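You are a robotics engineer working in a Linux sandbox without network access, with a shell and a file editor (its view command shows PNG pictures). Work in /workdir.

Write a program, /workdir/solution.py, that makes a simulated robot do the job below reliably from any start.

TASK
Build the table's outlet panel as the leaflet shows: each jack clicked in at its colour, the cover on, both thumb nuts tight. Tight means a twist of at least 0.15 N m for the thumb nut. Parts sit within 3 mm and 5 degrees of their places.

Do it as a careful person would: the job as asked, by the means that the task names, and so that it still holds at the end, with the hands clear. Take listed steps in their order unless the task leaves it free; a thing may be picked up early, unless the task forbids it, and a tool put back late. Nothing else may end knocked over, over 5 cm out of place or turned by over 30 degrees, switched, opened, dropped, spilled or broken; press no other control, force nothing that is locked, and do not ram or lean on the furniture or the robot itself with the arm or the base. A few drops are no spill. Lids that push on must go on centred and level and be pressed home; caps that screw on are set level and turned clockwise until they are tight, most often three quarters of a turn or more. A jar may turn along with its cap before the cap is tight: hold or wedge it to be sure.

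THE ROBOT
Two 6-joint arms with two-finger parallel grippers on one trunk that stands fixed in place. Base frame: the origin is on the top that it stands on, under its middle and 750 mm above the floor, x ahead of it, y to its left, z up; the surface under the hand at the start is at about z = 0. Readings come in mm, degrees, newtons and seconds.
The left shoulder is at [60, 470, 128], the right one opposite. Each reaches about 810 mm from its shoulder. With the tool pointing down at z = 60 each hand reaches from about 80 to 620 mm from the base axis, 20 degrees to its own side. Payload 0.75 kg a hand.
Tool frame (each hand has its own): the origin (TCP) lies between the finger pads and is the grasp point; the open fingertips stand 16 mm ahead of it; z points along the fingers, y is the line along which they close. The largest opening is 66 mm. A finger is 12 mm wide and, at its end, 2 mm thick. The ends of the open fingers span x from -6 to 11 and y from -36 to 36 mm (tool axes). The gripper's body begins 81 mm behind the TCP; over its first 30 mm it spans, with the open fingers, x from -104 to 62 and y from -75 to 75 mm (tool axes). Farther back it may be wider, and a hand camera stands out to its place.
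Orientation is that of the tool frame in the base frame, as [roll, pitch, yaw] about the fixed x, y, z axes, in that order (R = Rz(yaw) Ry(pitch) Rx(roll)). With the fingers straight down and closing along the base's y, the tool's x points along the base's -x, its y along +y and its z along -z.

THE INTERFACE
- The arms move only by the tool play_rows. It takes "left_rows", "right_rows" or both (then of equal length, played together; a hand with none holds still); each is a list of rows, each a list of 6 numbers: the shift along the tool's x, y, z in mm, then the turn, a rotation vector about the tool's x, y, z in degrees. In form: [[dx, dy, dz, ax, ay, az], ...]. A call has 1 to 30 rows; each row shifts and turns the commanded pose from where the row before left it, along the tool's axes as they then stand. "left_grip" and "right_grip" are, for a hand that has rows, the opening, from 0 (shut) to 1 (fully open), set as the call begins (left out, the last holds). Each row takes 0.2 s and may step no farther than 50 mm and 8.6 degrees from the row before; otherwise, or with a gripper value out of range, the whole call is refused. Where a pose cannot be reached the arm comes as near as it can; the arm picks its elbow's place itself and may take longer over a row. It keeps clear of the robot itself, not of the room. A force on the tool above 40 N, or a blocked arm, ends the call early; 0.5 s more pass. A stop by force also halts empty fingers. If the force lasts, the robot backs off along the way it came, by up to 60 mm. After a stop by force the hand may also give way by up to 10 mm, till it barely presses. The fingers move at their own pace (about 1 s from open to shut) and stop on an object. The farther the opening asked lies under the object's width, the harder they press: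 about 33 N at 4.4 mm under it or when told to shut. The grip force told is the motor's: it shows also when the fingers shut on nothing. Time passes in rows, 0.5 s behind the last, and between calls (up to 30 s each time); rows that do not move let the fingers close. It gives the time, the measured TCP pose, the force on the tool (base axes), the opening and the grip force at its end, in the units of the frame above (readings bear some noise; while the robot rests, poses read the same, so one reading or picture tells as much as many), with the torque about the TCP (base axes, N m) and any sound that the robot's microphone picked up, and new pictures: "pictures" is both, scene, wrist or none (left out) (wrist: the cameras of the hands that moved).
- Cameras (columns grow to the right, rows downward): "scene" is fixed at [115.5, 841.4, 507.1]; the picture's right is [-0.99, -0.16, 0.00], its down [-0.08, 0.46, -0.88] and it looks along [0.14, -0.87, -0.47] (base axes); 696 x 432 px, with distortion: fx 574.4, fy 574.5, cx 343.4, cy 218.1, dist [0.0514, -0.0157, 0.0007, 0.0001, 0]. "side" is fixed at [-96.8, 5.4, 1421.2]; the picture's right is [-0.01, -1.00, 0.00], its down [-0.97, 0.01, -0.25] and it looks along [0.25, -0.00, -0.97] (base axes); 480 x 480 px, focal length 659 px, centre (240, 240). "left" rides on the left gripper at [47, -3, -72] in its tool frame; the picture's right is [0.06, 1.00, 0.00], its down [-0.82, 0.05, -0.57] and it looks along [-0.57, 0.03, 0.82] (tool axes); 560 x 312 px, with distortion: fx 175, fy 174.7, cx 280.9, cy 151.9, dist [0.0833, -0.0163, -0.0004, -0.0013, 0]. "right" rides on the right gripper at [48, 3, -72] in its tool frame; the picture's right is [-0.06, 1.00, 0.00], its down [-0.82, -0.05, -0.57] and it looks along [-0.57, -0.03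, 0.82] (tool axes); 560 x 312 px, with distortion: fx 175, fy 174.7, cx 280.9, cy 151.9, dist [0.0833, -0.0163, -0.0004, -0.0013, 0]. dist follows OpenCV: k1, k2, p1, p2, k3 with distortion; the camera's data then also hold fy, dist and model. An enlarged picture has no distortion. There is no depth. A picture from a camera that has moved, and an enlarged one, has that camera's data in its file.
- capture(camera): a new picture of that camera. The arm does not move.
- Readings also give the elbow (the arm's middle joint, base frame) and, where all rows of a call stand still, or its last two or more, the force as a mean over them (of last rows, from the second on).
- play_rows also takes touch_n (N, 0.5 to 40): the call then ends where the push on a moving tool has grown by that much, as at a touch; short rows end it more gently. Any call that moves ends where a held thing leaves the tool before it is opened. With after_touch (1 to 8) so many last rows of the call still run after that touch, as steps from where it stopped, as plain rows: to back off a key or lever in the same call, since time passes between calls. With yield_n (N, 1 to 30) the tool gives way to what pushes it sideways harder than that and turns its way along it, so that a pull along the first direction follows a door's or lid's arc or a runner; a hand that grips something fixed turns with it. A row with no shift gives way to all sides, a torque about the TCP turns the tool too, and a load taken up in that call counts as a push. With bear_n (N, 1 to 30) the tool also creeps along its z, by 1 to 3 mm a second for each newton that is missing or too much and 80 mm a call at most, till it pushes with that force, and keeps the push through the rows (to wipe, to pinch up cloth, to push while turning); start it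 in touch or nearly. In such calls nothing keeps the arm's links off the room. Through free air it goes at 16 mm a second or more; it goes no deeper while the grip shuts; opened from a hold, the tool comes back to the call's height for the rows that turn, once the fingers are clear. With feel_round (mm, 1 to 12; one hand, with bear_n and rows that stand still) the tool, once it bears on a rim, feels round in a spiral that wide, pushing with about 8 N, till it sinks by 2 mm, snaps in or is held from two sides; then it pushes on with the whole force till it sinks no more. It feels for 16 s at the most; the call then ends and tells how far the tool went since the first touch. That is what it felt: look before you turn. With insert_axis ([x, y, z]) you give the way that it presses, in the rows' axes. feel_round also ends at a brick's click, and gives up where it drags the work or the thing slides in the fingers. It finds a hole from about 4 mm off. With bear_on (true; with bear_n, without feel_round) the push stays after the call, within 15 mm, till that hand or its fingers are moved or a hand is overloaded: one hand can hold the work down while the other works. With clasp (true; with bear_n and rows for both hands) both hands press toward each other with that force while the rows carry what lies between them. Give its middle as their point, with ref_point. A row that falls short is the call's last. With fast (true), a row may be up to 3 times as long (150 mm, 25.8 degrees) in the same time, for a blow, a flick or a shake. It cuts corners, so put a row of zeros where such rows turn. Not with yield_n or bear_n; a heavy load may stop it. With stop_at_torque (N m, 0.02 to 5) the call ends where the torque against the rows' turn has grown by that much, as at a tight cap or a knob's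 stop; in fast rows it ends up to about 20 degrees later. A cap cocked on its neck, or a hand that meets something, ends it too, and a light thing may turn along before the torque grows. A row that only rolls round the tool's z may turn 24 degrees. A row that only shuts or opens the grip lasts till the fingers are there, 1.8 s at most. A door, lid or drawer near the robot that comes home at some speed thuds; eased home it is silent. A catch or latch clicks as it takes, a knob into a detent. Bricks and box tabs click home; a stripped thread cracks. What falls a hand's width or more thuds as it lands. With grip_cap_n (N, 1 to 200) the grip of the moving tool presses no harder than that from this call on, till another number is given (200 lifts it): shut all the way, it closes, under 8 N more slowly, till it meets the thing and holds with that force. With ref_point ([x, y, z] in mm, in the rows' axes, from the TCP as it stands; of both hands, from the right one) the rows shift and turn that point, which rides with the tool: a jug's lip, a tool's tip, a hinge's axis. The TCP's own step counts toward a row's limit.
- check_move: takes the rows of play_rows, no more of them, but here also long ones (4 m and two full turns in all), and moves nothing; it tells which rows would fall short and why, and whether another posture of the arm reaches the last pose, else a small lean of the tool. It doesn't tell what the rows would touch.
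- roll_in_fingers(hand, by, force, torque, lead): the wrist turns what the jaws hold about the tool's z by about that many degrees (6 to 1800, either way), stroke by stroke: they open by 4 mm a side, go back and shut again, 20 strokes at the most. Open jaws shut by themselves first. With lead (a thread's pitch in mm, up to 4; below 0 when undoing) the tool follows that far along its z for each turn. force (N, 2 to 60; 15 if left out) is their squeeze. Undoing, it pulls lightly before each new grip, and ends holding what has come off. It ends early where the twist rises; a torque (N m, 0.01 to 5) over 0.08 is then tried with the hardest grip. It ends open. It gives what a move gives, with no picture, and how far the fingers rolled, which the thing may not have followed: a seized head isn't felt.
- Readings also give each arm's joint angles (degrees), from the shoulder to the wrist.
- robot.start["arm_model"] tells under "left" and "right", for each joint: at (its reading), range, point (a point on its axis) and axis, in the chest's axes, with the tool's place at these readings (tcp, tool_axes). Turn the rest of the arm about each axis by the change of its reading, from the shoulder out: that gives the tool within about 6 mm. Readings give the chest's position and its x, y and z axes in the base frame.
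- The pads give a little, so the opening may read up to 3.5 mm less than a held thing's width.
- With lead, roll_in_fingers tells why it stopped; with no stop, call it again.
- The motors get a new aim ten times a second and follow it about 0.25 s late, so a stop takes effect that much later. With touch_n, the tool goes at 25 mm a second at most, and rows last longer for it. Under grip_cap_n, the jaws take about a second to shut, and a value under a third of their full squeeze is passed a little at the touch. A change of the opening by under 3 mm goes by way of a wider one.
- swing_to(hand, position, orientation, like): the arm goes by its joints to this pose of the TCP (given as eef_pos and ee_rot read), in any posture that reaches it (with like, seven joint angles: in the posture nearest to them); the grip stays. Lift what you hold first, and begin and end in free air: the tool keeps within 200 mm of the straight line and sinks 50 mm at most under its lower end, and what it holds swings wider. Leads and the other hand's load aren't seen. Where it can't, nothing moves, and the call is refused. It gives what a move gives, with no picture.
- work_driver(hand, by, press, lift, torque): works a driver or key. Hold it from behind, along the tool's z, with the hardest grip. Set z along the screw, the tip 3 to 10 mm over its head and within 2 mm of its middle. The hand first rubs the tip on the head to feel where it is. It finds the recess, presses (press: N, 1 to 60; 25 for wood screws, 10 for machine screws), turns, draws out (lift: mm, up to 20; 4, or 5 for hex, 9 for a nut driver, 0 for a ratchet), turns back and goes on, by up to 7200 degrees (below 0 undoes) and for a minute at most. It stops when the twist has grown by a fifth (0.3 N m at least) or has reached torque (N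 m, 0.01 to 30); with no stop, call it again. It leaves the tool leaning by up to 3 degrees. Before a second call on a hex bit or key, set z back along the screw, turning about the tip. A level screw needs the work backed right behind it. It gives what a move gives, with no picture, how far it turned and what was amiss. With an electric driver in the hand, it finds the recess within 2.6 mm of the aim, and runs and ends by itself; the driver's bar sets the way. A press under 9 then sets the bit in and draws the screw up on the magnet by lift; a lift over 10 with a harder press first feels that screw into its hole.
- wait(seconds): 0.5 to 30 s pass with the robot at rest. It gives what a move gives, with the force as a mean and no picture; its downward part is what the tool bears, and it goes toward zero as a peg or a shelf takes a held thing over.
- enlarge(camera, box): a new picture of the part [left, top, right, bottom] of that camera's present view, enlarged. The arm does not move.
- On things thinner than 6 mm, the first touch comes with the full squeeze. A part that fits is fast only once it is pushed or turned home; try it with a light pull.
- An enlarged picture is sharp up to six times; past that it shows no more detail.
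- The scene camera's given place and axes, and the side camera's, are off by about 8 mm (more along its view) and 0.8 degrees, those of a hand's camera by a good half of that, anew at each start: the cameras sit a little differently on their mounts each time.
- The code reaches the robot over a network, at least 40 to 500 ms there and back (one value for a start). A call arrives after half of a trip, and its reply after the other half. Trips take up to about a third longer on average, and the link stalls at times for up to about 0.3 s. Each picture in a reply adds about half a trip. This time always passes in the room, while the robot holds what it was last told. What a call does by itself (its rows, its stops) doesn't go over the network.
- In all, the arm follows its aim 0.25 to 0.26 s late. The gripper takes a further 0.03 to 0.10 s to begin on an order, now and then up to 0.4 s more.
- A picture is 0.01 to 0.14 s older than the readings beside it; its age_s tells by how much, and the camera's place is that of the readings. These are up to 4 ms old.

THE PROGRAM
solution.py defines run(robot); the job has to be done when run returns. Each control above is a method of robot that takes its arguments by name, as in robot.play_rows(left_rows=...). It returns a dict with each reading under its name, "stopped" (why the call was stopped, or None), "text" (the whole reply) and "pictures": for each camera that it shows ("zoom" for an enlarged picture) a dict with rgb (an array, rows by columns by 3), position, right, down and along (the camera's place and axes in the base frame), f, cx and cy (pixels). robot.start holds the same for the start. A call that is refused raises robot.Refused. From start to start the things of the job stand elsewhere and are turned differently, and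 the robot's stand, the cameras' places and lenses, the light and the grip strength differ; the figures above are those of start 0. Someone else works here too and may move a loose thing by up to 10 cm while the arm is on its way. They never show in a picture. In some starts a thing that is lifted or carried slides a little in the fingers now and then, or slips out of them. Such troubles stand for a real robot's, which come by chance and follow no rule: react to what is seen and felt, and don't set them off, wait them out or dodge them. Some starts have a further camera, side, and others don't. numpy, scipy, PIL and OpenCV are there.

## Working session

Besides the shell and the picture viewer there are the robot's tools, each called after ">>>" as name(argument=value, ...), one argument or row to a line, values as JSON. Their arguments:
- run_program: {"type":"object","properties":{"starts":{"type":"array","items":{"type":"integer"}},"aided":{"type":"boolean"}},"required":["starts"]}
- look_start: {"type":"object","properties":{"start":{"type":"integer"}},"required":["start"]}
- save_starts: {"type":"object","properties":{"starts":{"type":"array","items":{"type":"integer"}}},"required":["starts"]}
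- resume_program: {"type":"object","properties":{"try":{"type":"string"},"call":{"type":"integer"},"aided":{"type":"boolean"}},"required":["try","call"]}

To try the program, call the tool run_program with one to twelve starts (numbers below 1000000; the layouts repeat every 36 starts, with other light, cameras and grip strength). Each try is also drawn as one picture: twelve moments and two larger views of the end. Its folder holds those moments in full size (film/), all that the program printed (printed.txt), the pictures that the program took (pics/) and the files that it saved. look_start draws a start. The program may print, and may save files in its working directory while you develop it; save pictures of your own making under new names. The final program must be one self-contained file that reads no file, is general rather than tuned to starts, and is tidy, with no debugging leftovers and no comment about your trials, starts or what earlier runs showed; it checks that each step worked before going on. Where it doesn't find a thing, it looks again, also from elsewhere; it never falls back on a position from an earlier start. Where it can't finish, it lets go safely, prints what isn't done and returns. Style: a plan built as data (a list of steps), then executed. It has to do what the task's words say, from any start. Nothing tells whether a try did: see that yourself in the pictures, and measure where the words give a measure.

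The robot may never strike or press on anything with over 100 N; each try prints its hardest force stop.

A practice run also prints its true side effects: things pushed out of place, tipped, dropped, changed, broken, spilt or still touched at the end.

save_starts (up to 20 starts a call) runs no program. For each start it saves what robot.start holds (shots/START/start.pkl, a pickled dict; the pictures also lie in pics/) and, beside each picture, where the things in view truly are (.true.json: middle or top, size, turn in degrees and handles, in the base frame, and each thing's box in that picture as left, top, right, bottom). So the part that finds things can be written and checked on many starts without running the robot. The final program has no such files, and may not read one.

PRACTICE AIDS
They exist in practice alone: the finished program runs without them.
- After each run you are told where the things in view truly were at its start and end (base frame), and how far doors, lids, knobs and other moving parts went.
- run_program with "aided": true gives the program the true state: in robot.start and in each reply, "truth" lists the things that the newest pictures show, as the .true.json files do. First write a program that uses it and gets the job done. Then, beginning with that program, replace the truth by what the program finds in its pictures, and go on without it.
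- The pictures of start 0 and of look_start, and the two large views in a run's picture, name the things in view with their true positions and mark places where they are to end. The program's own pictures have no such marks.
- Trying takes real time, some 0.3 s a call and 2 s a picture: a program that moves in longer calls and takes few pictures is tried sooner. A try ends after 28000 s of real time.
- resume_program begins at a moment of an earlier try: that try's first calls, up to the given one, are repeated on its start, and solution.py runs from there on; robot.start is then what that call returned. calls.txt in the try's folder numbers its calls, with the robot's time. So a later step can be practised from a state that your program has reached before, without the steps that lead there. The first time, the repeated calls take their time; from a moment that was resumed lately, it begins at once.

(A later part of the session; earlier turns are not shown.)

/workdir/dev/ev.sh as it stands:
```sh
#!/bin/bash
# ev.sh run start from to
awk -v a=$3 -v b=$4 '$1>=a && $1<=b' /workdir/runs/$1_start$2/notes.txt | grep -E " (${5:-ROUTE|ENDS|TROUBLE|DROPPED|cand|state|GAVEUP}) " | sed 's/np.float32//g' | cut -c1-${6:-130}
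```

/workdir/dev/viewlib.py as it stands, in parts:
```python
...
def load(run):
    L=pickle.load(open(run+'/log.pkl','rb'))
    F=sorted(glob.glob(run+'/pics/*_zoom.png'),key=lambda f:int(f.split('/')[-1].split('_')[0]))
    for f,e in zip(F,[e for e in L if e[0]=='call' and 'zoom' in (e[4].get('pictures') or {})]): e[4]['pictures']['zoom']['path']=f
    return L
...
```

```bash
cd /workdir; cat src/e_arm.py src/h_plan.py
```

```text
# ---------------------------------------------------------------- moving an arm

FULL_OPENING = 66.0
NEAR_BOX = (130, 25, 430, 192)
WIDE_BOX = (130, 0, 430, 167)
FAR_BOX = (80, 0, 480, 223)
SIGHT_LINE = 12.0
STRAIGHTEST = 34.0
TRAVEL_HEIGHT = 75.0
OUT_OF_REACH = "out of reach"
RUN_UP = np.array([0.5, 0, 0, 0.9, 0, 0.9])


class Trouble(Exception):
    """A step did not work out."""


@lru_cache(maxsize=64)
def hand_points(opening):
    """Points on the fingers, open this far, on the gripper's body, its camera and the wrist."""
    points = [(FINGER_X + x * (5.5 + 0.235 * back), side * (opening / 2 + out * (1.5 + 0.36 * back)), FINGER_TIP - back)
              for back in (0, 5, 10, 16, 22, 30, 40, 55, 70) for x in (-1, -0.3, 0.3, 1) for side in (-1, 1) for out in (0, 1)]
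    points += product(np.linspace(-104, 62, 9), np.linspace(-75, 75, 7), (-81, -111))
    points += product((35, 50, 66), (-22, 0, 22), (-68,))
    points += product((-40, 0, 40), (-40, 0, 40), (-150, -200))
    return np.array(points)


class Leaflet:
    """The space that the leaflet's stand may take up: it leans back from a foot beyond the panel and the parts."""

    def __init__(self):
        self.foot, self.middle, self.half_width = 485.0, -60.0, 340.0

    def narrow_down(self, chassis, things):
        self.middle, self.half_width = chassis[1, 3], 290.0
        before_it = [thing.T[0, 3] + 40 for thing in things if abs(thing.T[1, 3] - self.middle) < 150]
        self.foot = max(self.foot, chassis[0, 3] + 88, *before_it)

    def clear_of(self, point):
        return point[0] < self.foot + 20 or abs(point[1] - self.middle) > self.half_width - 80

    def depth(self, tool):
        """How far the hand at this pose reaches into that space."""
        x, y, z = apply(tool, OPEN_HAND).T
        return np.minimum.reduce([x - self.foot - 0.58 * z, self.half_width - abs(y - self.middle), 275 - z]).max()


OPEN_HAND = hand_points(FULL_OPENING)


@lru_cache(maxsize=8)
def error_moves(shoulder, errors):
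    """An arm's errors are six joint offsets, a small move of its tool, and one of its foot; these, and their inverses."""
    foot, tip = pose(shoulder) @ step(np.r_[errors[12:], 0]) @ inv(pose(shoulder)), step(errors[6:12])
    return foot, tip, inv(foot), inv(tip)


class Arm:
    """One arm with its camera. Poses are those of the real fingers; q holds the angles that are read."""

    def __init__(self, robot, hand, leaflet):
        self.robot, self.hand, self.leaflet, self.kin = robot, hand, leaflet, Kinematics(robot.start, hand)
        self.heard, self.balances = "", []
        self.read(robot.start)
        picture = robot.start["pictures"][hand]
        axes = Rotation.from_matrix(np.c_[picture["right"], picture["down"], picture["along"]])
        self.mount = inv(self.kin.tool(self.q)) @ pose(picture["position"], axes.as_matrix())
        self.errors = np.zeros(17)
        self.aim, self.wish, self.way, self.trim = self.q.copy(), self.q.copy(), np.ones(6), np.zeros(6)
        self.synced, self.fresh, self.rows_played = False, True, 0

    def read(self, reply):
        self.reply = reply
        R = Rotation.from_euler("xyz", reply[self.hand + "_ee_rot"], degrees=True).as_matrix()
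        self.q = self.kin.joints(pose(reply[self.hand + "_eef_pos"], R))
        self.opening = reply[self.hand + "_opening"]
        self.heard += str(reply.get("heard") or "")
        return reply

    def tool_at(self, q, errors=None):
        errors = self.errors if errors is None else errors
        foot, tip, _, _ = error_moves(tuple(self.kin.shoulder), tuple(errors))
        return foot @ self.kin.tool(q + errors[:6]) @ tip

    @property
    def tool(self):
        return self.tool_at(self.q)

    def joints_for(self, T, roll=0.0):
        _, _, foot_back, tip_back = error_moves(tuple(self.kin.shoulder), tuple(self.errors))
        return self.kin.joints(foot_back @ T @ tip_back, roll + self.errors[5]) - self.errors[:6]

    def reaches(self, q):
        return bool(q[2] > STRAIGHTEST and np.all(q > self.kin.low + 5) and np.all(q < self.kin.high - 5))

    def cramped(self, T):
        return norm(self.kin.shoulder[:2] - T[:2, 3]) < 280 or norm(T[:2, 3]) < 145

    def keeps_clear(self, T, heights=(0,), opening=None):
        """Asks the robot whether it would let the hand come down through these heights over T without meeting itself."""
        if not self.cramped(T):
            return True
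        if opening is not None and abs(self.opening - opening) > 2:
            self.hold_still(1, opening=opening)
        nearer = min(self.kin.shoulder[:2] - T[:2, 3], -T[:2, 3], key=norm)
        goals = [self.joints_for(pose((*(5 * nearer / norm(nearer)), height)) @ T) for height in heights]
        if np.isnan(goals).any():
            return False
        stops = [self.kin.tool(q) for q in [self.aim] + self.between(self.aim, self.above(goals[0], 150), 250) + goals]
        rows = [step_of(inv(A) @ B).tolist() for A, B in zip(stops, stops[1:])]
        return "fall short" not in self.robot.check_move(**{self.hand + "_rows": rows})["text"]

    def may_go(self, T):
        return self.reaches(self.joints_for(T)) and self.leaflet.depth(T) < 5 and self.keeps_clear(T)

    def bearing(self, point):
        x, y = np.asarray(point[:2]) - self.kin.shoulder[:2]
        return np.degrees(np.arctan2(y, x)), np.hypot(x, y)

    def facing(self, point, distance, heading=None, slant=0):
        """Joint angles from which the camera sees the point above the fingers, as steeply as it can."""
        sight, outward = about_y(-SIGHT_LINE)[:, 2], self.bearing(point)[0]
        for lean in range(slant, 60, 5):
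            R = turn(-lean * about_z(outward)[:, 1]) @ down(outward if heading is None else heading, SIGHT_LINE)
            T = pose(point - R @ (self.mount[:3, 3] + distance * sight), R)
            if self.may_go(T):
                return self.joints_for(T)
        return None

    def lag(self, q, way):
        """How far the aim must lead each joint, against friction and weight, when it goes this way."""
        out = norm((self.kin.tool(q) @ [0, 0, -self.kin.hand, 1])[:2] - self.kin.shoulder[:2])
        weight = np.array([0, 0.15 - 0.0025 * out, -0.46, 0, -0.035, 0])
        friction = np.array([0.12, 0.0015 * out - 0.05, 0.34, 0.18, 0.185, 0.15])
        return self.trim + weight + way * friction

    def between(self, a, b, pace):
        """Joint angles on the way from a to b, round the shoulder, pace millimetres apart."""
        A, B = self.kin.tool(a), self.kin.tool(b)
        rounds = [(T[0, 3] - self.kin.shoulder[0]) + 1j * (T[1, 3] - self.kin.shoulder[1]) for T in (A, B)]
        swing = np.angle(rounds[1] / rounds[0])
        length = max(norm(B[:3, 3] - A[:3, 3]), abs(swing) * np.abs(rounds).max(),
                     5.5 * abs(b[5] - a[5] - (b[0] - a[0])), 5.5 * norm(turn_of(A[:3, :3].T @ B[:3, :3])))
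        path = []
        for s in np.linspace(0, 1, int(length / pace) + 2)[1:-1]:
            at = (abs(rounds[0]) + s * (abs(rounds[1]) - abs(rounds[0]))) * np.exp(1j * (np.angle(rounds[0]) + s * swing))
            z = (1 - s) * about_z(np.degrees(s * swing)) @ A[:3, 2] + s * about_z(np.degrees((s - 1) * swing)) @ B[:3, 2]
            x = np.cross([0, 1, 0], z)
            R = np.c_[x / norm(x), np.cross(z, x) / norm(x) / norm(z), z / norm(z)]
            q = self.kin.joints(pose((*(self.kin.shoulder[:2] + (at.real, at.imag)), A[2, 3] + s * (B[2, 3] - A[2, 3])), R))
            plain = a + s * (b - a)
            path.append(plain if np.isnan(q).any() else np.r_[q[:5], plain[5]])
        return path + [b]

    def follow(self, *legs, opening=None, **options):
        """Plays legs of (joint angles, pace), with the aim led ahead of the joints' friction."""
        rows = []
        for goal, pace in legs:
            if np.isnan(goal).any():
                raise Trouble("a pose is out of reach")
        for goal, pace in legs:
            for q in self.between(self.wish, goal, pace):
                self.way = np.where(abs(q - self.wish) > 1e-3, np.sign(q - self.wish), self.way)
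                aim = np.clip(q + self.lag(q, self.way), self.kin.low + 0.3, self.kin.high - 0.3)
                whole = step_of(inv(self.kin.tool(self.aim)) @ self.kin.tool(aim))
                parts = int(max(norm(whole[:3]) / 48, norm(whole[3:]) / 8.3)) + 1
                stops = [self.kin.tool(s) for s in np.linspace(self.aim, aim, parts + 1)]
                rows += [step_of(inv(A) @ B).tolist() for A, B in zip(stops, stops[1:])]
                self.aim, self.wish = aim, q
        if opening is not None:
            options[self.hand + "_grip"] = float(np.clip(opening / FULL_OPENING, 0, 1))
        self.rows_played += len(rows)
        for first in range(0, len(rows), 30):
            reply = self.read(self.robot.play_rows(**{self.hand + "_rows": rows[first:first + 30]}, **options))
            if reply["stopped"] or OUT_OF_REACH in reply["text"]:
                self.lose_aim()
                return reply["stopped"] or OUT_OF_REACH
        return None

    def hold_still(self, rows=1, opening=None, **options):
        if opening is not None:
            options[self.hand + "_grip"] = float(np.clip(opening / FULL_OPENING, 0, 1))
        return self.read(self.robot.play_rows(**{self.hand + "_rows": [[0.0] * 6] * rows}, **options))

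    def drawn_in(self, T, pull):
        return pose(-pull * about_z(self.bearing(T[:3, 3])[0])[:, 0]) @ T

    def above(self, q, level):
        """Joint angles with the tool at least this high, drawn in toward the shoulder where it must be."""
        T = self.tool_at(q)
        if T[2, 3] >= level:
            return q
        for pull in range(0, 100, 10):
            high = self.joints_for(self.drawn_in(raised(T, level - T[2, 3]), pull), q[5])
            if high[2] > STRAIGHTEST - 6:
                break
        return high

    def detour(self, a, b):
        """The stops, nearer to the shoulder, that keep the way from a to b off the leaflet."""
        def depth(path):
            return max(self.leaflet.depth(self.tool_at(q)) for q in path)

        stops, ends = [], [(self.tool_at(q), q[5]) for q in (a, b)]
        for radius in range(500, 250, -40) if np.isfinite([a, b]).all() else ():
            if depth(self.between(*(stops or (a, b)), 40)) < max(depth((a, b)) + 3, -20):
                break
            stops = [self.joints_for(self.drawn_in(T, max(self.bearing(T[:3, 3])[1] - radius, 0)), roll) for T, roll in ends]
        return stops

    def travel(self, q, level=TRAVEL_HEIGHT + FINGER_TIP + 10, opening=None, may_fall_short=False):
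        """Up, across and down."""
        up, over = self.above(self.wish, level), self.above(q, level)
        legs = [(up, 30)] + [(stop, 45) for stop in self.detour(up, over)] + [(over, 45), (q, 30)]
        if not self.synced or self.rows_played > 60:
            stopped = self.follow(legs.pop(0))
            self.must(stopped != OUT_OF_REACH and stopped)
            self.sync()
        stopped = self.follow(*legs, opening=opening)
        self.must(not (may_fall_short and stopped == OUT_OF_REACH) and stopped)

    def settle_on(self, T, run=28, opening=None, run_up=RUN_UP):
        """Comes straight down on T with every joint arriving as it did the time before, and learns from the miss."""
        goal, top, start = (self.joints_for(raised(T, rise), self.wish[5]) for rise in (0, run, run + 12))
        now = self.tool_at(self.wish)
        rise = self.joints_for(raised(now, max(0, T[2, 3] + run - now[2, 3])), self.wish[5])
        self.must(self.follow((rise, 15), (start - run_up, 20), (top, 5), (goal, 8), opening=opening))
        if self.tool[2, 3] - T[2, 3] < 7:
            self.trim += (1.0 if self.fresh else 0.6) * np.clip(goal - self.q, -1.5, 1.5)
            self.fresh = False

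    def move(self, T, pace=8, **options):
        return self.follow((self.joints_for(T, self.wish[5]), pace), **options)

    def ease(self):
        """Aims at where the tool is, so that it neither pushes nor pulls."""
        self.wish, self.way = self.q.copy(), np.zeros(6)
        self.follow((self.q, 5))

    def lift(self):
        """Straight up from where the tool is, slowly at first."""
        slow = self.above(self.q, self.tool[2, 3] + 20)
        return self.follow((slow, 5), (self.above(self.q, self.tool[2, 3] + 50), 15))

    def must(self, stopped):
        if stopped:
            raise Trouble(f"the {self.hand} arm was stopped: {stopped}")

    def park(self):
        self.travel(self.joints_for(pose(self.kin.shoulder + (280, 0, 60), down(0))), opening=FULL_OPENING, may_fall_short=True)

    def lose_aim(self):
        self.aim, self.wish, self.synced = self.q.copy(), self.q.copy(), False

    def sync(self):
        """Tells the robot the aim outright, after calls that moved it by themselves."""
        T = self.kin.tool(self.aim)
        self.read(self.robot.swing_to(hand=self.hand, position=T[:3, 3].tolist(), like=self.reply[self.hand + "_joint angles"],
                                      orientation=Rotation.from_matrix(T[:3, :3]).as_euler("xyz", degrees=True).tolist()))
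        self.synced, self.fresh, self.rows_played, self.trim = True, True, 0, np.zeros(6)

    def picture(self, box=NEAR_BOX):
        reply = self.robot.enlarge(camera=self.hand, box=[float(b) for b in box])
        self.heard += str(reply.get("heard") or "")
        self.balances.append(white_balance(reply["pictures"]["zoom"]["rgb"]))
        picture = dict(reply["pictures"]["zoom"], balance=np.median(self.balances[:40], 0))
        return View(picture, self.tool @ self.mount, [(fingers(self.opening), self.tool)])
# ---------------------------------------------------------------- choosing grasps

# tip: how high the fingertips hold the part for fitting it; across: the axes along which they may close then,
# with their costs; turns: the turns under which it is the same; slide: how it may shift and turn in the fingers.
# clear: the height above its seat at which it clears all else; play: how roomy the way in is; stages: for each
# rim on the way in, the height at which it is lined up, and the gates (aim, limit) that it must then sink to.
Kind = namedtuple("Kind", "tip across turns slide clear play stages")
INTO_BAY = (17, ((4, 7.5), (-2, 4)))
MODULE = Kind(17, {1: 0}, (0, 180), (3, 0.3, 3, 0.4, 5, 0.4), 40, 1.0, (INTO_BAY,))
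JACK = MODULE._replace(tip=21.5, across={1: 0, 0: 5}, clear=20, stages=((23, ((10, 13.5), (-2, 10))),))
KINDS = dict.fromkeys(("mains", "fuse", "charger", "video", "blank"), MODULE) | {
    "white carrier": MODULE._replace(turns=(0,)), "black carrier": MODULE._replace(turns=(0,)),
    "barrier": MODULE._replace(across={0: 0, 1: 25}, clear=16),
    "end block": MODULE._replace(clear=48, stages=((51, ((37, 41), (28, 31.5))), INTO_BAY)),
    "red jack": JACK, "yellow jack": JACK, "blue jack": JACK, "green jack": JACK,
    "cover": Kind(8, {1: 0}, (0, 180), (3, 0.3, 1, 0.3, 2, 0.4), 36, 1.0, ((28, ((14, 17.5), (7, 10.5), (-3, 3.7))),)),
    "nut": Kind(3, {1: 0}, (0, 120, 240), (2.5, 0.3, 1, 0.2, 0.2, 0.2), 7, 1.5, ((10, ((-1, 7),)),))}

TRAY_FLOOR = 5.0
Grasp = namedtuple("Grasp", "arm hold width opening cost square", defaults=(True,))


def corners_of(shape, T):
    return apply(T, shape.corners.reshape(-1, 3))


def boxes_of(thing):
    """(pose, low corner, high corner) of the box round a thing, or of each bar of the cover."""
    lo, hi = thing.shape.lo, thing.shape.hi
    return [(thing.T, *bar) for bar in zip(lo, hi)] if thing.name == "cover" else [(thing.T, lo.min(0), hi.max(0))]


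class Room:
    """What stands on the table, as boxes, to keep the hands clear of."""
    AMPLE = 40.0

    def __init__(self, things, chassis, arms):
        boxes = [solid for thing in things for solid in boxes_of(thing)]
        boxes += [(chassis, (-187, -25.5, 0), (187, 25.5, BAY_TOP)), (chassis, (-187, -46, 0), (187, 46, BAY_FLOOR))]
        boxes += [(chassis, (x - 3, -3, 0), (x + 3, 3, STUD_TOP)) for x in (-STUD_X, STUD_X)]
        boxes += [(np.eye(4), (-45, -45, 0), (45, 45, 600)), (np.eye(4), (-58, -58, 0), (58, 58, 60))]
        self.middles = np.array([apply(T, np.add(lo, hi) / 2) for T, lo, hi in boxes])
        self.axes, self.halves = np.array([T[:3, :3] for T, _, _ in boxes]), np.array([np.subtract(hi, lo) / 2 for _, lo, hi in boxes])
        self.spans = (abs(self.axes) @ self.halves[..., None])[..., 0] + self.AMPLE
        self.shoulders = [arm.kin.shoulder[:2] for arm in arms]
        self.leaflet = arms[0].leaflet

    def gap(self, points):
        """How near these points come to anything, if that is less than ample."""
        near = np.all((self.middles - self.spans < points.max(0)) & (self.middles + self.spans > points.min(0)), 1)
        beyond = abs(self.axes[near].transpose(0, 2, 1) @ (points.T - self.middles[near, :, None])) - self.halves[near, :, None]
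        gaps = [(norm(np.maximum(beyond, 0), 1) + np.minimum(beyond.max(1), 0)).min(initial=self.AMPLE), 2 * points[:, 2].min() + 2]
        for at in self.shoulders:
            out = np.hypot(*(points[:, :2] - at).T)
            gaps += [np.maximum(out - 98, points[:, 2] - 20).min(), out.min() - 55]
        return min(gaps)

    def cost(self, tool, opening):
        """Grows as the hand comes near anything; infinite where it would touch."""
        points = hand_points(opening)
        world, body = apply(tool, points), points[:, 2] < -60
        gap = min(self.gap(world[~body]), self.gap(world[body]) - 4)
        return np.inf if gap < 0.5 else 60 / gap + max(self.leaflet.depth(tool), 0) / 1.5


def holding(heading, tilt, tip):
    """The tool's pose in a part's frame, with the fingertips' middle at tip."""
    R = down(heading, tilt)
    return pose(tip - R @ (FINGER_X, 0, FINGER_TIP), R)


def posture(arm, T):
    """The cost of working at this tool pose and coming down on it."""
    low, high = arm.joints_for(T), arm.joints_for(raised(T, 85))
    if not (arm.reaches(low) and arm.reaches(high) and abs(low[5] - high[5]) < 90 and low[4] > 20):
        return np.inf
    return max(0, 58 - low[2]) / 2 + max(0, abs(low[5]) - 150) / 2


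def underside(shape, T):
    """In the part's frame: the middle of the side that it rests on at T, with z pointing up from there."""
    up = np.sign(T[2, :3]) * (np.arange(3) == abs(T[2, :3]).argmax())
    level = np.eye(3)[np.flatnonzero(up == 0)[0]]
    return pose((0, 0, shape.size[2] / 2) - up * shape.size / 2, np.c_[level, np.cross(up, level), up])


def squared(shape, T):
    """The nearest pose in which the part rests flat on the table or a tray."""
    foot = T @ underside(shape, T)
    return flat(*foot[:2, 3], np.clip(foot[2, 3], 0, TRAY_FLOOR), yaw_of(foot)) @ inv(underside(shape, T))


def grasps(arms, thing, T, room, fitting):
    """The ways to take the thing at T, best first: for fitting it, or else for moving or tipping it."""
    size, kind, found = thing.shape.size, KINDS[thing.name], []
    frame, axes, tilts, headings = np.eye(4), kind.across, range(-35, 36, 5), (0, 180)
    if not fitting:
        frame = underside(thing.shape, T)
        size, axes = abs(frame[:3, :3].T @ size), {0: 0, 1: 0}
        tilts = (0, 10, -10, 20, -20, 30, -30, 40, -40, 45, -45, 50, -50)
    if thing.name == "nut" and fitting:
        tilts, headings = (0,), range(0, 360, 30)
    for axis, heading, tilt in product(axes, headings, tilts):
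        if size[axis] > FULL_OPENING - 10:
            continue
        height = kind.tip if lean_of(T) < 30 and abs(tilt) < 40 else max(size[2] / 2 - 3, 1.5)
        hold = frame @ holding(heading + 90 * (axis == 0), tilt, (0, 0, height + 5 * abs(np.sin(np.radians(tilt)))))
        if thing.name == "nut" and fitting:
            hold = hold @ pose((FINGER_X, 0, 0))
        by_its_ends = abs(hold[2, 1]) > 0.7
        price = {size[axis] + play: room.cost(T @ hold, size[axis] + play) + extra + 40 * by_its_ends for play, extra in ((14, 0), (7, 6))}
        opening = min(price, key=price.get)
        for arm in arms if np.isfinite(price[opening]) else ():
            cost = posture(arm, T @ hold) + price[opening] + (tilt ** 2 / 12 if fitting else abs(tilt) / 3) + axes[axis]
            if np.isfinite(cost):
                found.append(Grasp(arm, hold, size[axis], opening, cost))
    return sorted(found, key=lambda g: g.cost)


def skew_grasps(arms, thing, room):
    """Ways to take a thing that stands too near an arm's foot to be taken square: from outside, across its corners."""
    arm, found = min(arms, key=lambda a: a.bearing(thing.middle)[1]), []
    frame = flat(*thing.middle[:2], 0, arm.bearing(thing.middle)[0])
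    corners = apply(inv(frame), corners_of(thing.shape, thing.T))
    (outer, _, top), width = corners.max(0), np.ptp(corners[:, 1])
    for tilt, share, play in product((20, 30), (0, 0.25, 0.5), (8, 4)):
        T, opening = frame @ holding(0, tilt, (share * outer, 0, 0.6 * top)), min(width + play, FULL_OPENING)
        cost = posture(arm, T) + room.cost(T, opening) + 40 * share - play
        found += [Grasp(arm, inv(thing.T) @ T, width, opening, cost, False)] * bool(np.isfinite(cost))
    return sorted(found, key=lambda g: g.cost)


def best_route(choices, goals, room, permits=lambda grasp: True):
    """The cheapest (cost, grasp, goal) that takes a thing to one of the goals."""
    best = (np.inf, None, None)
    for grasp in choices:
        for goal in goals if grasp.cost < best[0] else ():
            cost = grasp.cost + posture(grasp.arm, goal @ grasp.hold)
            if cost < best[0]:
                cost += room.cost(goal @ grasp.hold, grasp.width + 7)
                best = (cost, grasp, goal) if cost < best[0] and permits(grasp) else best
    return best
```

```bash
cd /workdir; cat src/j_work.py
```

```text
# ---------------------------------------------------------------- handling the parts

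FIRM_HOLD = (0.5, 0.25, 0.6, 0.4, 0.4, 0.3)
SLIP_LAG = 45.0


def in_part(spread, hold):
    """A spread given in the tool's axes, about the fingertips, as one in the held part's axes."""
    return spread_of(spread[:3], spread[3:], apply(hold, (FINGER_X, 0, FINGER_TIP - 4)), hold[:3, :3])


class Handler(Bench):
    """Takes parts up and moves them. hold is the tool's pose in the held part's frame."""

    def __init__(self, robot):
        super().__init__(robot)
        self.held = self.grasp = self.gripped = self.hold = self.taken_from = None
        self.dice, self.asked = np.random.default_rng(0), {}

    def come_over(self, thing, grasp, height, spread, level=None):
        """Centres the open fingers above the thing; level is the height of what it stands on, where that is known."""
        arm = grasp.arm
        if arm.cramped(thing.T):
            arm.hold_still(3, opening=grasp.opening)
        for _ in range(4):
            arm.settle_on(raised(thing.T @ grasp.hold, height), 20, opening=grasp.opening)
            view = arm.picture()
            self.expect(view, thing, *spread)
            if level is not None:
                top = thing.shape.size[2]
                thing.T[:3, 3] = view.on_plane(view.pixels(apply(thing.T, (0, 0, top))), level + top) - top * thing.T[:3, 2]
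            miss = inv(raised(thing.T @ grasp.hold, height)) @ arm.tool
            note("over", step_of(miss))
            if norm(miss[:2, 3]) < (1.5 if level is None else 0.7) and norm(turn_of(miss[:3, :3])) < 2:
                break

    def touch_down(self, thing, grasp):
        """The height of what the thing stands on, felt with the open fingers."""
        arm = grasp.arm
        for depth in (1, 4, 7):
            T = raised(thing.T @ grasp.hold, -depth)
            arm.must(arm.move(T, 4))
            if arm.tool[2, 3] > T[2, 3] + 3:
                break
        level = apply(arm.tool, (FINGER_X, 0, FINGER_TIP))[2]
        note("level", level, thing.T[2, 3], arm.reply[arm.hand + "_force"])
        if level > TRAY_FLOOR + 3.5:
            raise Trouble(f"the fingers met something beside the {thing.name}")
        return level

    def pick(self, thing, grasp):
        arm, top = grasp.arm, corners_of(thing.shape, thing.T)[:, 2].max()
        rough, fine = (4, 3), (1.5, 1)
        if thing.name == "cover":
            end = min((apply(thing.T, (x, 0, top)) for x in (-150, 150)), key=lambda p: arm.bearing(p)[1])
            self.expect(self.look_at(end, 190, arm), thing, 4, 1)
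            rough, fine = (1, 0.5), (0.5, 0.3)
        self.use(arm)
        over = top + 8 - apply(thing.T @ grasp.hold, (FINGER_X, 0, FINGER_TIP))[2]
        arm.travel(arm.joints_for(raised(thing.T @ grasp.hold, over + 43)), opening=grasp.opening + 20, may_fall_short=True)
        self.expect(arm.picture(WIDE_BOX), thing, *rough)
        self.come_over(thing, grasp, over, fine)
        if thing.name == "nut" and thing.upright and grasp.square and not thing.askew and thing.T[2, 3] < 12:
            self.come_over(thing, grasp, over, fine, self.touch_down(thing, grasp))
        arm.must(arm.move(thing.T @ grasp.hold, 5))
        arm.hold_still(1, opening=0)
        arm.hold_still(2)
        off = step_of(inv(thing.T @ grasp.hold) @ arm.tool)
        note("shut", arm.opening, grasp.width, off)
        if thing.askew or not grasp.square:
            grasp = grasp._replace(width=max(arm.opening + 1, thing.shape.size.min()))
        if abs(arm.opening + 1 - grasp.width) > 3.5:
            raise Trouble(f"the fingers did not close on the {thing.name}")
        self.held, self.grasp, self.taken_from, thing.askew = thing, grasp, thing.T, False
        self.gripped = self.hold = grasp.hold @ step(off * (1, 0, 1, 0, 1, 0))

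    def hover(self, T, height):
        """Carries the held thing over T, and finds from two pictures how it sits in the fingers."""
        arm, thing = self.grasp.arm, self.held
        depth = self.hold[2, 3] if thing.upright else 30
        arm.travel(arm.joints_for(raised(T @ self.hold, height + 32)), TRAVEL_HEIGHT + depth + 5)
        far = arm.picture()
        arm.settle_on(raised(T @ self.hold, height), 20)
        near = arm.picture()
        found = self.feel_hold(near.together_with(far), may_have_slid=True)
        return far, near, found

    def feel_hold(self, view, may_have_slid=False):
        """Updates the hold from a view; returns how well that shows the thing."""
        arm, thing = self.grasp.arm, self.held
        prior, slide = arm.tool @ inv(self.gripped), KINDS[thing.name].slide
        T, found, _ = fit(view, thing.shape, prior, in_part(np.minimum(FIRM_HOLD, slide), self.gripped), searches=0)
        if may_have_slid:
            slid, better, _ = fit(view, thing.shape, prior, in_part(slide, self.gripped), searches=3)
            note("  wide", "%.2f %.2f" % (found, better), step_of(inv(prior) @ slid))
            if better > found + 0.02:
                T, found, self.gripped = slid, better, inv(slid) @ arm.tool
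        if found > 0.5:
            self.hold, thing.T = inv(T) @ arm.tool, T
        note("  hold", "%.2f" % found, step_of(inv(self.gripped) @ self.hold))
        return found

    def let_go(self, play=7):
        arm, thing = self.grasp.arm, self.held
        thing.T, self.held = thing.T if thing.fitted else arm.tool @ inv(self.hold), None
        arm.ease()
        arm.hold_still(3, opening=self.grasp.width + play)
        arm.must(arm.lift())

    def set_down(self, T):
        arm, thing = self.grasp.arm, self.held
        self.hover(T, 14)
        arm.must(arm.move(raised(T @ self.hold, -4), 3))
        note("set", step_of(inv(T) @ arm.tool @ inv(self.hold)))
        self.let_go(14)
        thing.T = pose((*thing.T[:2, 3], T[2, 3]), T[:3, :3])

    def spots(self, thing):
        """Clear places on the table, those first that both arms reach well."""
        room = self.room(thing)
        ring = np.array([(r * np.cos(a), r * np.sin(a), 4) for r in (0, 15) for a in np.arange(0, 6, 1.0)])
        disc = np.array([(x, y, 2) for x in range(-32, 33, 3) for y in range(-32, 33, 3) if np.hypot(x, y) < 33])
        spots = []
        for x in range(110, 500, 20):
            for y in range(-200, 201, 20):
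                gap = min(room.gap(ring + (x, y, 0) + (0, 0, 12)), self.leaflet.foot - x - 30)
                if gap > 25 and room.gap(ring + (x, y, 0)) > 9:
                    spots.append((max(arm.bearing((x, y))[1] for arm in self.arms) - 2 * min(gap, 34) + max(0, 170 - np.hypot(x, y)), x, y))
        for _, x, y in sorted(spots):
            if self.clutter(disc + (x, y, 0)) < 0.02:
                yield x, y

    def permits(self, grasp, place):
        """Whether the robot would let the hand come down on a thing at this place."""
        T = place @ grasp.hold
        question = (grasp.arm, T.round(1).tobytes(), round(grasp.opening))
        if grasp.arm.cramped(T) and question not in self.asked:
            self.use(grasp.arm)
            self.asked[question] = grasp.arm.keeps_clear(T, (80, 55, 30, -2), grasp.opening)
        return self.asked.get(question, True)

    def best_from(self, T, choices, goals, room):
        return best_route(choices, goals, room, lambda grasp: self.permits(grasp, T))

    def choices(self, thing, room, fitting):
        """The grasps of a resting thing: low ones avoid rims, and after a failure their order is shuffled."""
        found = []
        for grasp in grasps(self.arms, thing, thing.T, room, fitting):
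            tips = [(FINGER_X + x, side * (grasp.opening / 2 + y), FINGER_TIP) for x in (-4, 0, 4) for y in (0, 2, 4) for side in (-1, 1)]
            tips = apply(thing.T @ grasp.hold, tips)
            rims = 150 * self.clutter(tips) if tips[:, 2].mean() < TRAY_FLOOR + 6 else 0
            found.append(grasp._replace(cost=grasp.cost + rims + self.dice.uniform(0, 8) * self.tries))
        return [grasp._replace(cost=grasp.cost - 4 * self.tries) for grasp in sorted(found, key=lambda grasp: grasp.cost)]

    def stops(self, thing, T, x, y):
        """The poses at this spot that are a quarter turn nearer to upright than T, or upright as well."""
        ways = [rest for rest, _ in rests(thing.name, True)][1:3] if lean_of(T) > 135 else [np.eye(4)]
        return [flat(x, y, 0, yaw) @ way for yaw, way in product(range(0, 360, 30), ways)]

    def onward(self, thing, stop, goals, room):
        """The cost of going on from a stop: to a goal if the thing stands upright there, else by tipping it."""
        if lean_of(stop) < 30:
            return best_route(grasps(self.arms, thing, stop, room, True), goals, room)[0]
        tipped = self.stops(thing, stop, *Thing(thing.name, stop).middle[:2])
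        return lean_of(stop) / 90 * (45 + best_route(grasps(self.arms, thing, stop, room, False), tipped, room)[0])

    def way_out(self, thing, room):
        """The (cost, grasp, place) by which a thing at an arm's foot is dragged out from there."""
        bearing = min((arm.bearing(thing.middle) for arm in self.arms), key=lambda polar: polar[1])[0]
        places = [pose(45 * about_z(bearing + aside)[:, 0]) @ thing.T for aside in (0, 25, -25, 50, -50)]
        places = [T for T in places if room.gap(corners_of(thing.shape, raised(T, 3))) > 3]
        places.sort(key=lambda T: self.clutter(apply(T, thing.shape.points) * (1, 1, 0)) > 0.03)
        return self.best_from(thing.T, skew_grasps(self.arms, thing, room), places[:1], room)

    def route(self, thing, goals, moves):
        """The next (grasp, place, whether that is one of the goals) on the way of a thing that was moved so often."""
        room, best = self.room(thing), (np.inf, None, None, False)
        if thing.upright and (thing.name == "cover" or not thing.askew):
            best = self.best_from(thing.T, self.choices(thing, room, True), goals, room) + (True,)
        if best[0] < {"barrier": 130, "cover": 1e6}.get(thing.name, 45):
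            return best[1:]
        choices = (thing.name == "nut" and thing.upright and self.choices(thing, room, True)) or self.choices(thing, room, False)
        as_it_rests, unsure = inv(underside(thing.shape, thing.T)), thing.askew and not thing.upright
        for count, (x, y) in zip(range(24 * bool(choices)), self.spots(thing)):
            stops = [(15 + 100 * unsure, stop) for stop in self.stops(thing, thing.T, x, y)]
            stops += [(15 + 30 * moves, flat(x, y, 0, yaw) @ as_it_rests) for yaw in range(0, 360, 30) if not thing.upright]
            for toll, stop in stops:
                if best_route(choices, [stop], room)[0] + toll + lean_of(stop) / 2 < best[0]:
                    cost, grasp, _ = self.best_from(thing.T, choices, [stop], room)
                    cost += toll + self.onward(thing, stop, goals, room) if grasp else 0
                    best = (cost, grasp, stop, False) if cost < best[0] else best
            if (best[0] < 70 and not best[3]) or (count >= 5 and best[1]):
                break
        return best[1:] if best[1] else self.way_out(thing, room)[1:] + (False,)

    def make_room(self, thing):
        """Moves the loose thing that stands nearest to this one out of the way."""
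        def gap(other):
            return norm(apply(other.T, other.shape.points)[:, :2] - thing.middle[:2]).min()

        for other in sorted((t for t in self.things if t is not thing and not t.fitted and gap(t) < 55), key=gap):
            room = self.room(other)
            if other.name == "cover":
                stops = [flat(x, y, 0, yaw_of(other.T) + yaw) for x in range(150, 320, 15) for y in (-60, 0, 60) for yaw in (0, -12, 12)]
                feet = [apply(stop, other.shape.points[::3]) * (1, 1, 0) + (0, 0, 12) for stop in stops]
                stops = [stop for _, stop in sorted(((self.clutter(foot[::9]), stop) for stop, foot in zip(stops, feet)
                         if room.gap(foot) > 8 and norm(foot - thing.middle).min() > 50), key=lambda pair: pair[0])][:6]
            else:
                way = inv(underside(other.shape, other.T))
                stops = [flat(x, y, 0, yaw) @ way for _, (x, y) in zip(range(6), self.spots(other)) for yaw in range(0, 360, 45)]
            _, grasp, stop = self.best_from(other.T, self.choices(other, room, other.upright), stops, room)
            note("ROOM", other.name, gap(other), grasp is not None)
            if grasp:
                self.pick(other, grasp)
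                grasp.arm.must(grasp.arm.lift())
                return self.set_down(stop)
        raise Trouble(f"there is no way to take the {thing.name}")

    def fetch(self, thing, base, seat):
        """Takes the thing up in the way that suits its seat; returns the seat as turned."""
        for moves in range(8):
            self.shift_panel(levelled(self.chassis.T))
            if not thing.ends_known:
                self.tell_ends(thing)
            lay, was_askew = not thing.upright, thing.askew
            grasp, goal, last = self.route(thing, [base.T @ seat @ flat(0, 0, 0, a) for a in KINDS[thing.name].turns], moves)
            if grasp is None:
                self.make_room(thing)
                self.find_again(thing)
                continue
            note("ROUTE", thing.name, grasp.arm.hand, round(lean_of(thing.T @ grasp.hold) - 180), grasp.width, round(grasp.cost), last, goal[:2, 3], "lean", round(lean_of(thing.T)), round(lean_of(goal)), "" if grasp.square else "SKEW")
            self.pick(thing, grasp)
            if grasp.square:
                grasp.arm.must(grasp.arm.lift())
                if last:
                    return inv(base.T) @ goal
                self.set_down(goal)
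            else:
                grasp.arm.must(grasp.arm.move(pose(goal[:3, 3] - self.taken_from[:3, 3]) @ grasp.arm.tool_at(grasp.arm.wish), 4))
                self.let_go(14)
            if not grasp.square or was_askew or (lay and thing.upright):
                self.find_again(thing)
        raise Trouble(f"the {thing.name} could not be brought within reach")

    def free_hand(self):
        """Puts down what the working hand still holds, and lifts the hand clear."""
        arm, thing = self.busy, self.held
        arm.hold_still(2)
        arm.lose_aim()
        loose = thing and not thing.fitted
        if loose:
            thing.T = arm.tool @ inv(self.hold)
        if loose and arm.opening > self.grasp.width / 2:
            arm.must(arm.lift())
            room, grasp = self.room(thing), self.grasp._replace(hold=self.hold, cost=0)
            ways = (np.eye(4), inv(underside(thing.shape, self.taken_from)))
            stops = [flat(x, y, 0, yaw) @ way for _, (x, y) in zip(range(4), self.spots(thing)) for yaw in range(0, 360, 45) for way in ways]
            stop = None if thing.name == "cover" else best_route([grasp], stops, room)[2]
            self.set_down(self.taken_from if stop is None else stop)
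        else:
            if loose and thing.name != "cover":
                back = (self.taken_from - thing.T)[:3, 3] * (1, 1, 0)
                thing.T = pose(back * SLIP_LAG / max(norm(back), SLIP_LAG)) @ thing.T
            self.held = None
            arm.hold_still(3, opening=arm.opening + 7)
            arm.must(arm.lift())
```

```bash
cd /workdir; dev/ev.sh 029 7 0 1100 'ROUTE|ENDS|TROUBLE|DROPPED|fallen|ROOM|FAIL' 200 | tail -60; cat dev/e20.py dev/logger.py
```

```text
137 251 ROUTE charger left -10 42.0 14 True [338.4 -52.1] lean 0 0 
155 315 DROPPED 4 6 16 [246.2, 17.4, 117.8]
155 315 TROUBLE the left arm was stopped: the thing left the tool (injected)
191 427 fallen charger [179.9  80.6   9.8] 0.97 0.96 0.81 94 True
193 440 ENDS charger 0 True 86.9 79.0
193 440 ROUTE charger left -10 42.0 11 False [131.7 -40. ] lean 90 90 
211 511 ROUTE charger right -40 42.0 23 False [130.   0.] lean 90 0 
241 581 ROUTE charger right 0 42.0 5 True [338.6 -52.4] lean 0 0 
270 641 ROUTE black carrier left 0 42.0 2 False [150.   0.] lean 0 0 
286 679 DROPPED 8 11 15 [146.3, -2.6, 93.7]
286 679 TROUBLE the left arm was stopped: the thing left the tool (injected)
317 770 fallen black carrier [206.9  48.1  41. ] 0.87 0.82 0.76 1 True
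317 770 ROUTE black carrier right -1 42.0 1 False [150.   0.] lean 1 0 
344 842 ROUTE black carrier right 0 42.0 3 True [ 346.4 -167.2] lean 0 0 
371 904 ROUTE blue jack right 0 17.0 2 True [ 348.3 -155.6] lean 0 0 
385 932 DROPPED 11 4 22 [305.0, -434.6, 119.2]
385 932 TROUBLE the right arm was stopped: the thing left the tool (injected)
426 1022 fallen blue jack [ 217.4 -487.7    7.6] 1.31 1.45 0.84 95 True
430 1036 ENDS blue jack 1 True 77.4 66.6
466 1094 ROUTE blue jack right -10 26.0 57 False [117. -20.] lean 90 90 
472 1117 TROUBLE the right arm was stopped: stopped in row 4 (right hand): the force on the tool passed its limit at 52 N (the readings are from after the stop); the commanded pose is now the measured
516 1169 ROUTE blue jack right -20 26.0 62 False [117. -20.] lean 90 90 
522 1211 TROUBLE the right arm was stopped: stopped in row 4 (right hand): the force on the tool passed its limit at 47 N (the readings are from after the stop); the commanded pose is now the measured
561 1298 fallen blue jack [ 217.6 -487.8    7.3] 1.51 1.48 0.84 96 True
565 1312 ENDS blue jack 1 True 76.4 63.6
596 1340 ROUTE blue jack right -10 26.0 49 False [117. -20.] lean 90 90 
602 1383 TROUBLE the right arm was stopped: stopped in row 4 (right hand): the force on the tool passed its limit at 56 N (the readings are from after the stop); the commanded pose is now the measured
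646 1454 ROUTE blue jack right -10 26.0 61 False [117. -20.] lean 90 90 
652 1471 TROUBLE the right arm was stopped: stopped in row 4 (right hand): the force on the tool passed its limit at 49 N (the readings are from after the stop); the commanded pose is now the measured
679 1511 ROUTE end block right 0 41.8 3 True [ 350.5 -236.3] lean 0 0 
858 1842 TROUBLE the end block does not go in
874 1874 ROUTE end block right 0 41.8 2 True [ 352.6 -236.1] lean 0 0 
902 1924 ROUTE end block right 0 41.8 2 False [150.   0.] lean 0 0 
914 1949 DROPPED 14 0 17 [428.6, -365.8, 112.4]
914 1949 TROUBLE the right arm was stopped: the thing left the tool (injected)
931 1987 ENDS end block 0 True 85.8 77.8
931 1987 ROUTE end block right -1 41.8 1 False [150.   0.] lean 1 0 
949 2029 ROUTE end block left 0 41.8 2 True [329.5 100.7] lean 0 0 
_run=run; _co=Fitter.carry_out; CAP=[10**9,0]; T0=time.time()
class Cap(Exception): pass
_ga0=Proxy.__getattr__
def _capped(s,name):
    if s.n>CAP[0] or (CAP[0]<10**9 and time.time()-T0>LIMIT*60): CAP[0]=10**9; raise Cap('cap')
    return _ga0(s,name)
Proxy.__getattr__=_capped
def _carry(b,*step):
    i=PLAN.index(Step(*step))
    if i==0: dump(b,'cal')
    if i in SUB.get(start_no(),range(18)):
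        CAP[0]=PX[0].n+PER_STEP
        try: _co(b,*step)
        except (Cap,Trouble) as t:
            CAP[0]=10**9; print('GAVE UP',i,t); note('GAVEUP',i,t); CAP[1]+=1
            if CAP[1]>2 or time.time()-T0>LIMIT*60: raise
            b.withdraw()
        CAP[0]=10**9; dump(b,i)
Fitter.carry_out=_carry
def run(robot):
    import resource
    robot=Proxy(robot); t0=time.time()
    import cProfile; pr=cProfile.Profile(time.process_time) if start_no() in PROFILE else None
    try: pr.runcall(_run,robot) if pr else _run(robot)
    finally:
        if pr: pr.dump_stats('prof.out')
        print('t',robot.t,round(time.time()-t0),round(time.process_time()),resource.getrusage(0).ru_maxrss//1000,'MB'); save()
import pickle, time, traceback, json, glob, os
np.set_printoptions(suppress=True,linewidth=200,precision=1)
LOG=[]; NOTES=[]; PX=[None]
class Proxy:
    def __init__(s,r): s.r=r; s.start=r.start; s.Refused=r.Refused; s.n=0; s.t=0; PX[0]=s
    def __getattr__(s,name):
        f=getattr(s.r,name)
        def g(**k):
            r=f(**k); s.n+=1; s.t=r.get('time_s',s.t)
            LOG.append(('call',s.n,name,k,{**r,'pictures':{c:{a:b for a,b in p.items() if a!='rgb'} for c,p in (r.get('pictures') or {}).items()}}))
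            snd=[(a,b) for a,b in r.items() if 'sound' in a or 'heard' in a or 'micro' in a]+[l for l in r.get('text','').split('\n') if 'click' in l or 'thud' in l or 'crack' in l]
            if r.get('stopped') or snd: note('reply',name,r.get('stopped'),snd)
            return r
        return g
def note(*a):
    NOTES.append('%d %.0f '%(PX[0].n,PX[0].t)+' '.join(('%.1f'%x if isinstance(x,float) else str(x)) for x in a)); open('notes.txt','a').write(NOTES[-1]+'\n')
_fit=fit
def fit(view,shape,prior,spread,others=(),searches=2):
    r=_fit(view,shape,prior,spread,others,searches)
    nm=lambda sh:([n for n,s in SHAPES.items() if s is sh]+[None])[0]
    LOG.append(('fit',PX[0].n,nm(shape),view.camera,prior,r,spread,[(nm(s),T) for s,T in others],[(-2*s.corners[0,4:,1].max(),T) for s,T in view.fingers],searches)); return r
def save(): pickle.dump(LOG,open('log.pkl','wb'))
NAMES={'outlet chassis':'chassis','outlet cover':'cover','barrier':'barrier','end block':'end block','mains module':'mains','fuse module':'fuse','charger module':'charger','video module':'video','blank module':'blank'}
def start_no(): return int(os.getcwd().split('start')[-1].split('_')[0])
def truth(s):
    th={}
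    for f in sorted(glob.glob(f'/workdir/shots/{s%36}/pics/*.true.json'),key=lambda f:'side' not in f):
        for t in json.load(open(f))['things']: th.setdefault((t['name'],tuple(t['centre'])),t)
    out=[]; car=['white carrier','black carrier']; jk=['red jack','yellow jack','blue jack']
    for t in th.values():
        n=NAMES.get(t['name']) or (car.pop(0) if 'carrier' in t['name'] else jk.pop(0))
        out.append((n,flat(*t['centre'][:2],t['foot_top_z'][0],t['yaw']),t['tilt']))
    return out
def dump(b,tag):
    st=dict(n=PX[0].n,place=b.calibration.place,arms=[{k:v for k,v in a.__dict__.items() if k not in('robot','kin','reply','leaflet')} for a in b.arms],things=[(t.name,t.T,t.fitted) for t in b.things],chassis=b.chassis.T,busy=b.arms.index(b.busy) if b.busy else None)
    pickle.dump(st,open('state_%s.pkl'%tag,'wb')); note('state',tag)
def restore(b,path):
    st=pickle.load(open(path,'rb')); b.calibration.place=st['place']
    for a,d in zip(b.arms,st['arms']): a.__dict__.update(d)
    b.things=[]
    for n,T,f in st['things']: b.things.append(Thing(n,T)); b.things[-1].fitted=f
    b.chassis=Thing('chassis',st['chassis']); b.busy=None if st['busy'] is None else b.arms[st['busy']]
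```

```bash
cd /workdir; dev/ev.sh 029 7 464 476 '.' 330; cd dev; cat t90.py; python3 - <<'P'
import pickle,numpy as np
np.set_printoptions(suppress=True,precision=1,linewidth=200)
L=pickle.load(open('../runs/029_start7/log.pkl','rb'))
for e in L:
    if e[0]=='call' and (466<=e[1]<=474 or 519<=e[1]<=523 or 600<=e[1]<=603):
        r=e[4]; k=e[3]
        print(e[1],e[2],len(k.get('right_rows',[])),k.get('right_grip'),r.get('right_eef_pos'),r.get('right_ee_rot'),r.get('right_force'),r.get('right_joint angles'),(r.get('stopped') or '')[:40])
        if e[1] in(472,): print(np.array(k['right_rows']))
P
```

```text
468 1108 reloc blue jack 0.70 [ 0.   1.2  2.3  0.6 -0.   0.1]
472 1117 reply play_rows stopped in row 4 (right hand): the force on the tool passed its limit at 52 N (the readings are from after the stop); the commanded pose is now the measured one []
472 1117 TROUBLE the right arm was stopped: stopped in row 4 (right hand): the force on the tool passed its limit at 52 N (the readings are from after the stop); the commanded pose is now the measured one
import sys,pickle,numpy as np
np.set_printoptions(suppress=True,precision=1,linewidth=200)
L=pickle.load(open('/workdir/runs/%s/log.pkl'%sys.argv[1],'rb')); C={e[1]:e for e in L if e[0]=='call'}
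for n in map(int,sys.argv[2:]):
    e=C[n]; h='left' if any('left' in k or v=='left' for k,v in e[3].items() if not isinstance(v,list) or True) else 'right'; r=e[4]
    print(n,e[2],h,len(e[3].get(h+'_rows',[])),e[3].get(h+'_grip'),r.get(h+'_eef_pos'),r.get(h+'_ee_rot'),r.get(h+'_opening'),r.get(h+'_joint angles'),[l[:330] for l in r['text'].split('\n') if 'reach' in l or 'stopped' in l])
466 check_move 5 None None None None None 
467 play_rows 14 0.9093939393939393 [221.8, -482.4, 84.6] [175.0, -12.2, 163.3] [0.3, -0.2, 4.7] [-11.8, -22.3, 0.0, 142.1, 6.3, 72.1, 2.8] 
468 enlarge 0 None None None None None 
469 play_rows 3 0.6063636363636363 [221.9, -482.4, 83.2] [175.0, -12.2, 163.2] [0.2, -0.3, 4.7] [-11.8, -22.2, 0.0, 142.3, 6.3, 71.7, 2.8] 
470 play_rows 8 0.6063636363636363 [224.4, -482.9, 41.0] [175.5, -12.2, 163.1] [-0.1, 0.6, 5.4] [-11.4, -15.2, 0.0, 146.5, 6.5, 60.7, 2.1] 
471 enlarge 0 None None None None None 
472 play_rows 4 None [223.9, -483.8, 30.0] [175.6, -12.4, 164.7] [-0.8, 0.4, 2.9] [-11.3, -13.1, 0.0, 147.4, 6.2, 58.0, 0.6] stopped in row 4 (right hand): the force
[[-0.2 -1.9  6.5  0.2  0.4  0.6]
 [-1.  -0.7  4.6  0.   0.   0.1]
 [-1.  -0.7  4.6  0.   0.   0.1]
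 [-1.  -0.7  4.6  0.   0.   0.1]]
473 play_rows 2 None [223.9, -483.8, 30.1] [175.5, -12.4, 164.6] [-0.6, -0.3, 3.8] [-11.3, -13.1, 0.0, 147.3, 6.3, 58.0, 0.6] 
474 play_rows 3 0.709090909090909 [223.1, -486.0, 29.9] [175.8, -12.4, 164.1] [1.6, -4.6, 4.1] [-11.8, -13.2, 0.0, 147.3, 6.0, 58.1, 0.8] 
519 play_rows 3 0.6063636363636363 [226.8, -480.3, 79.5] [174.9, -22.5, 164.1] [-1.4, 0.2, 2.7] [-11.6, -12.4, 0.0, 137.1, 6.9, 77.6, 2.5] 
520 play_rows 8 0.6063636363636363 [226.1, -483.5, 37.5] [175.6, -22.7, 162.8] [1.2, -0.5, 4.3] [-12.2, -6.1, 0.0, 140.9, 6.8, 67.6, 1.9] 
521 enlarge 0 None None None None None 
522 play_rows 4 None [226.7, -484.1, 30.2] [174.6, -22.6, 164.4] [0.0, -1.1, 2.9] [-12.6, -4.6, 0.0, 141.3, 7.2, 65.9, -0.2] stopped in row 4 (right hand): the force
523 play_rows 2 None [226.7, -484.1, 30.3] [174.6, -22.6, 164.4] [-1.2, -1.3, 4.5] [-12.6, -4.6, 0.0, 141.2, 7.2, 66.0, -0.2] 
600 play_rows 8 0.6063636363636363 [222.6, -482.6, 39.6] [175.9, -12.2, 162.4] [0.3, -1.0, 4.6] [-11.2, -15.4, 0.0, 146.9, 6.3, 60.4, 3.2] 
601 enlarge 0 None None None None None 
602 play_rows 4 None [224.2, -484.1, 29.8] [174.9, -12.4, 163.9] [-1.0, -0.5, 3.1] [-12.1, -13.1, 0.0, 147.4, 7.0, 57.9, 0.1] stopped in row 4 (right hand): the force
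603 play_rows 2 None [224.2, -484.1, 29.9] [174.9, -12.4, 163.9] [-0.9, -0.5, 2.4] [-12.1, -13.1, 0.0, 147.4, 7.0, 58.0, 0.1] 
```

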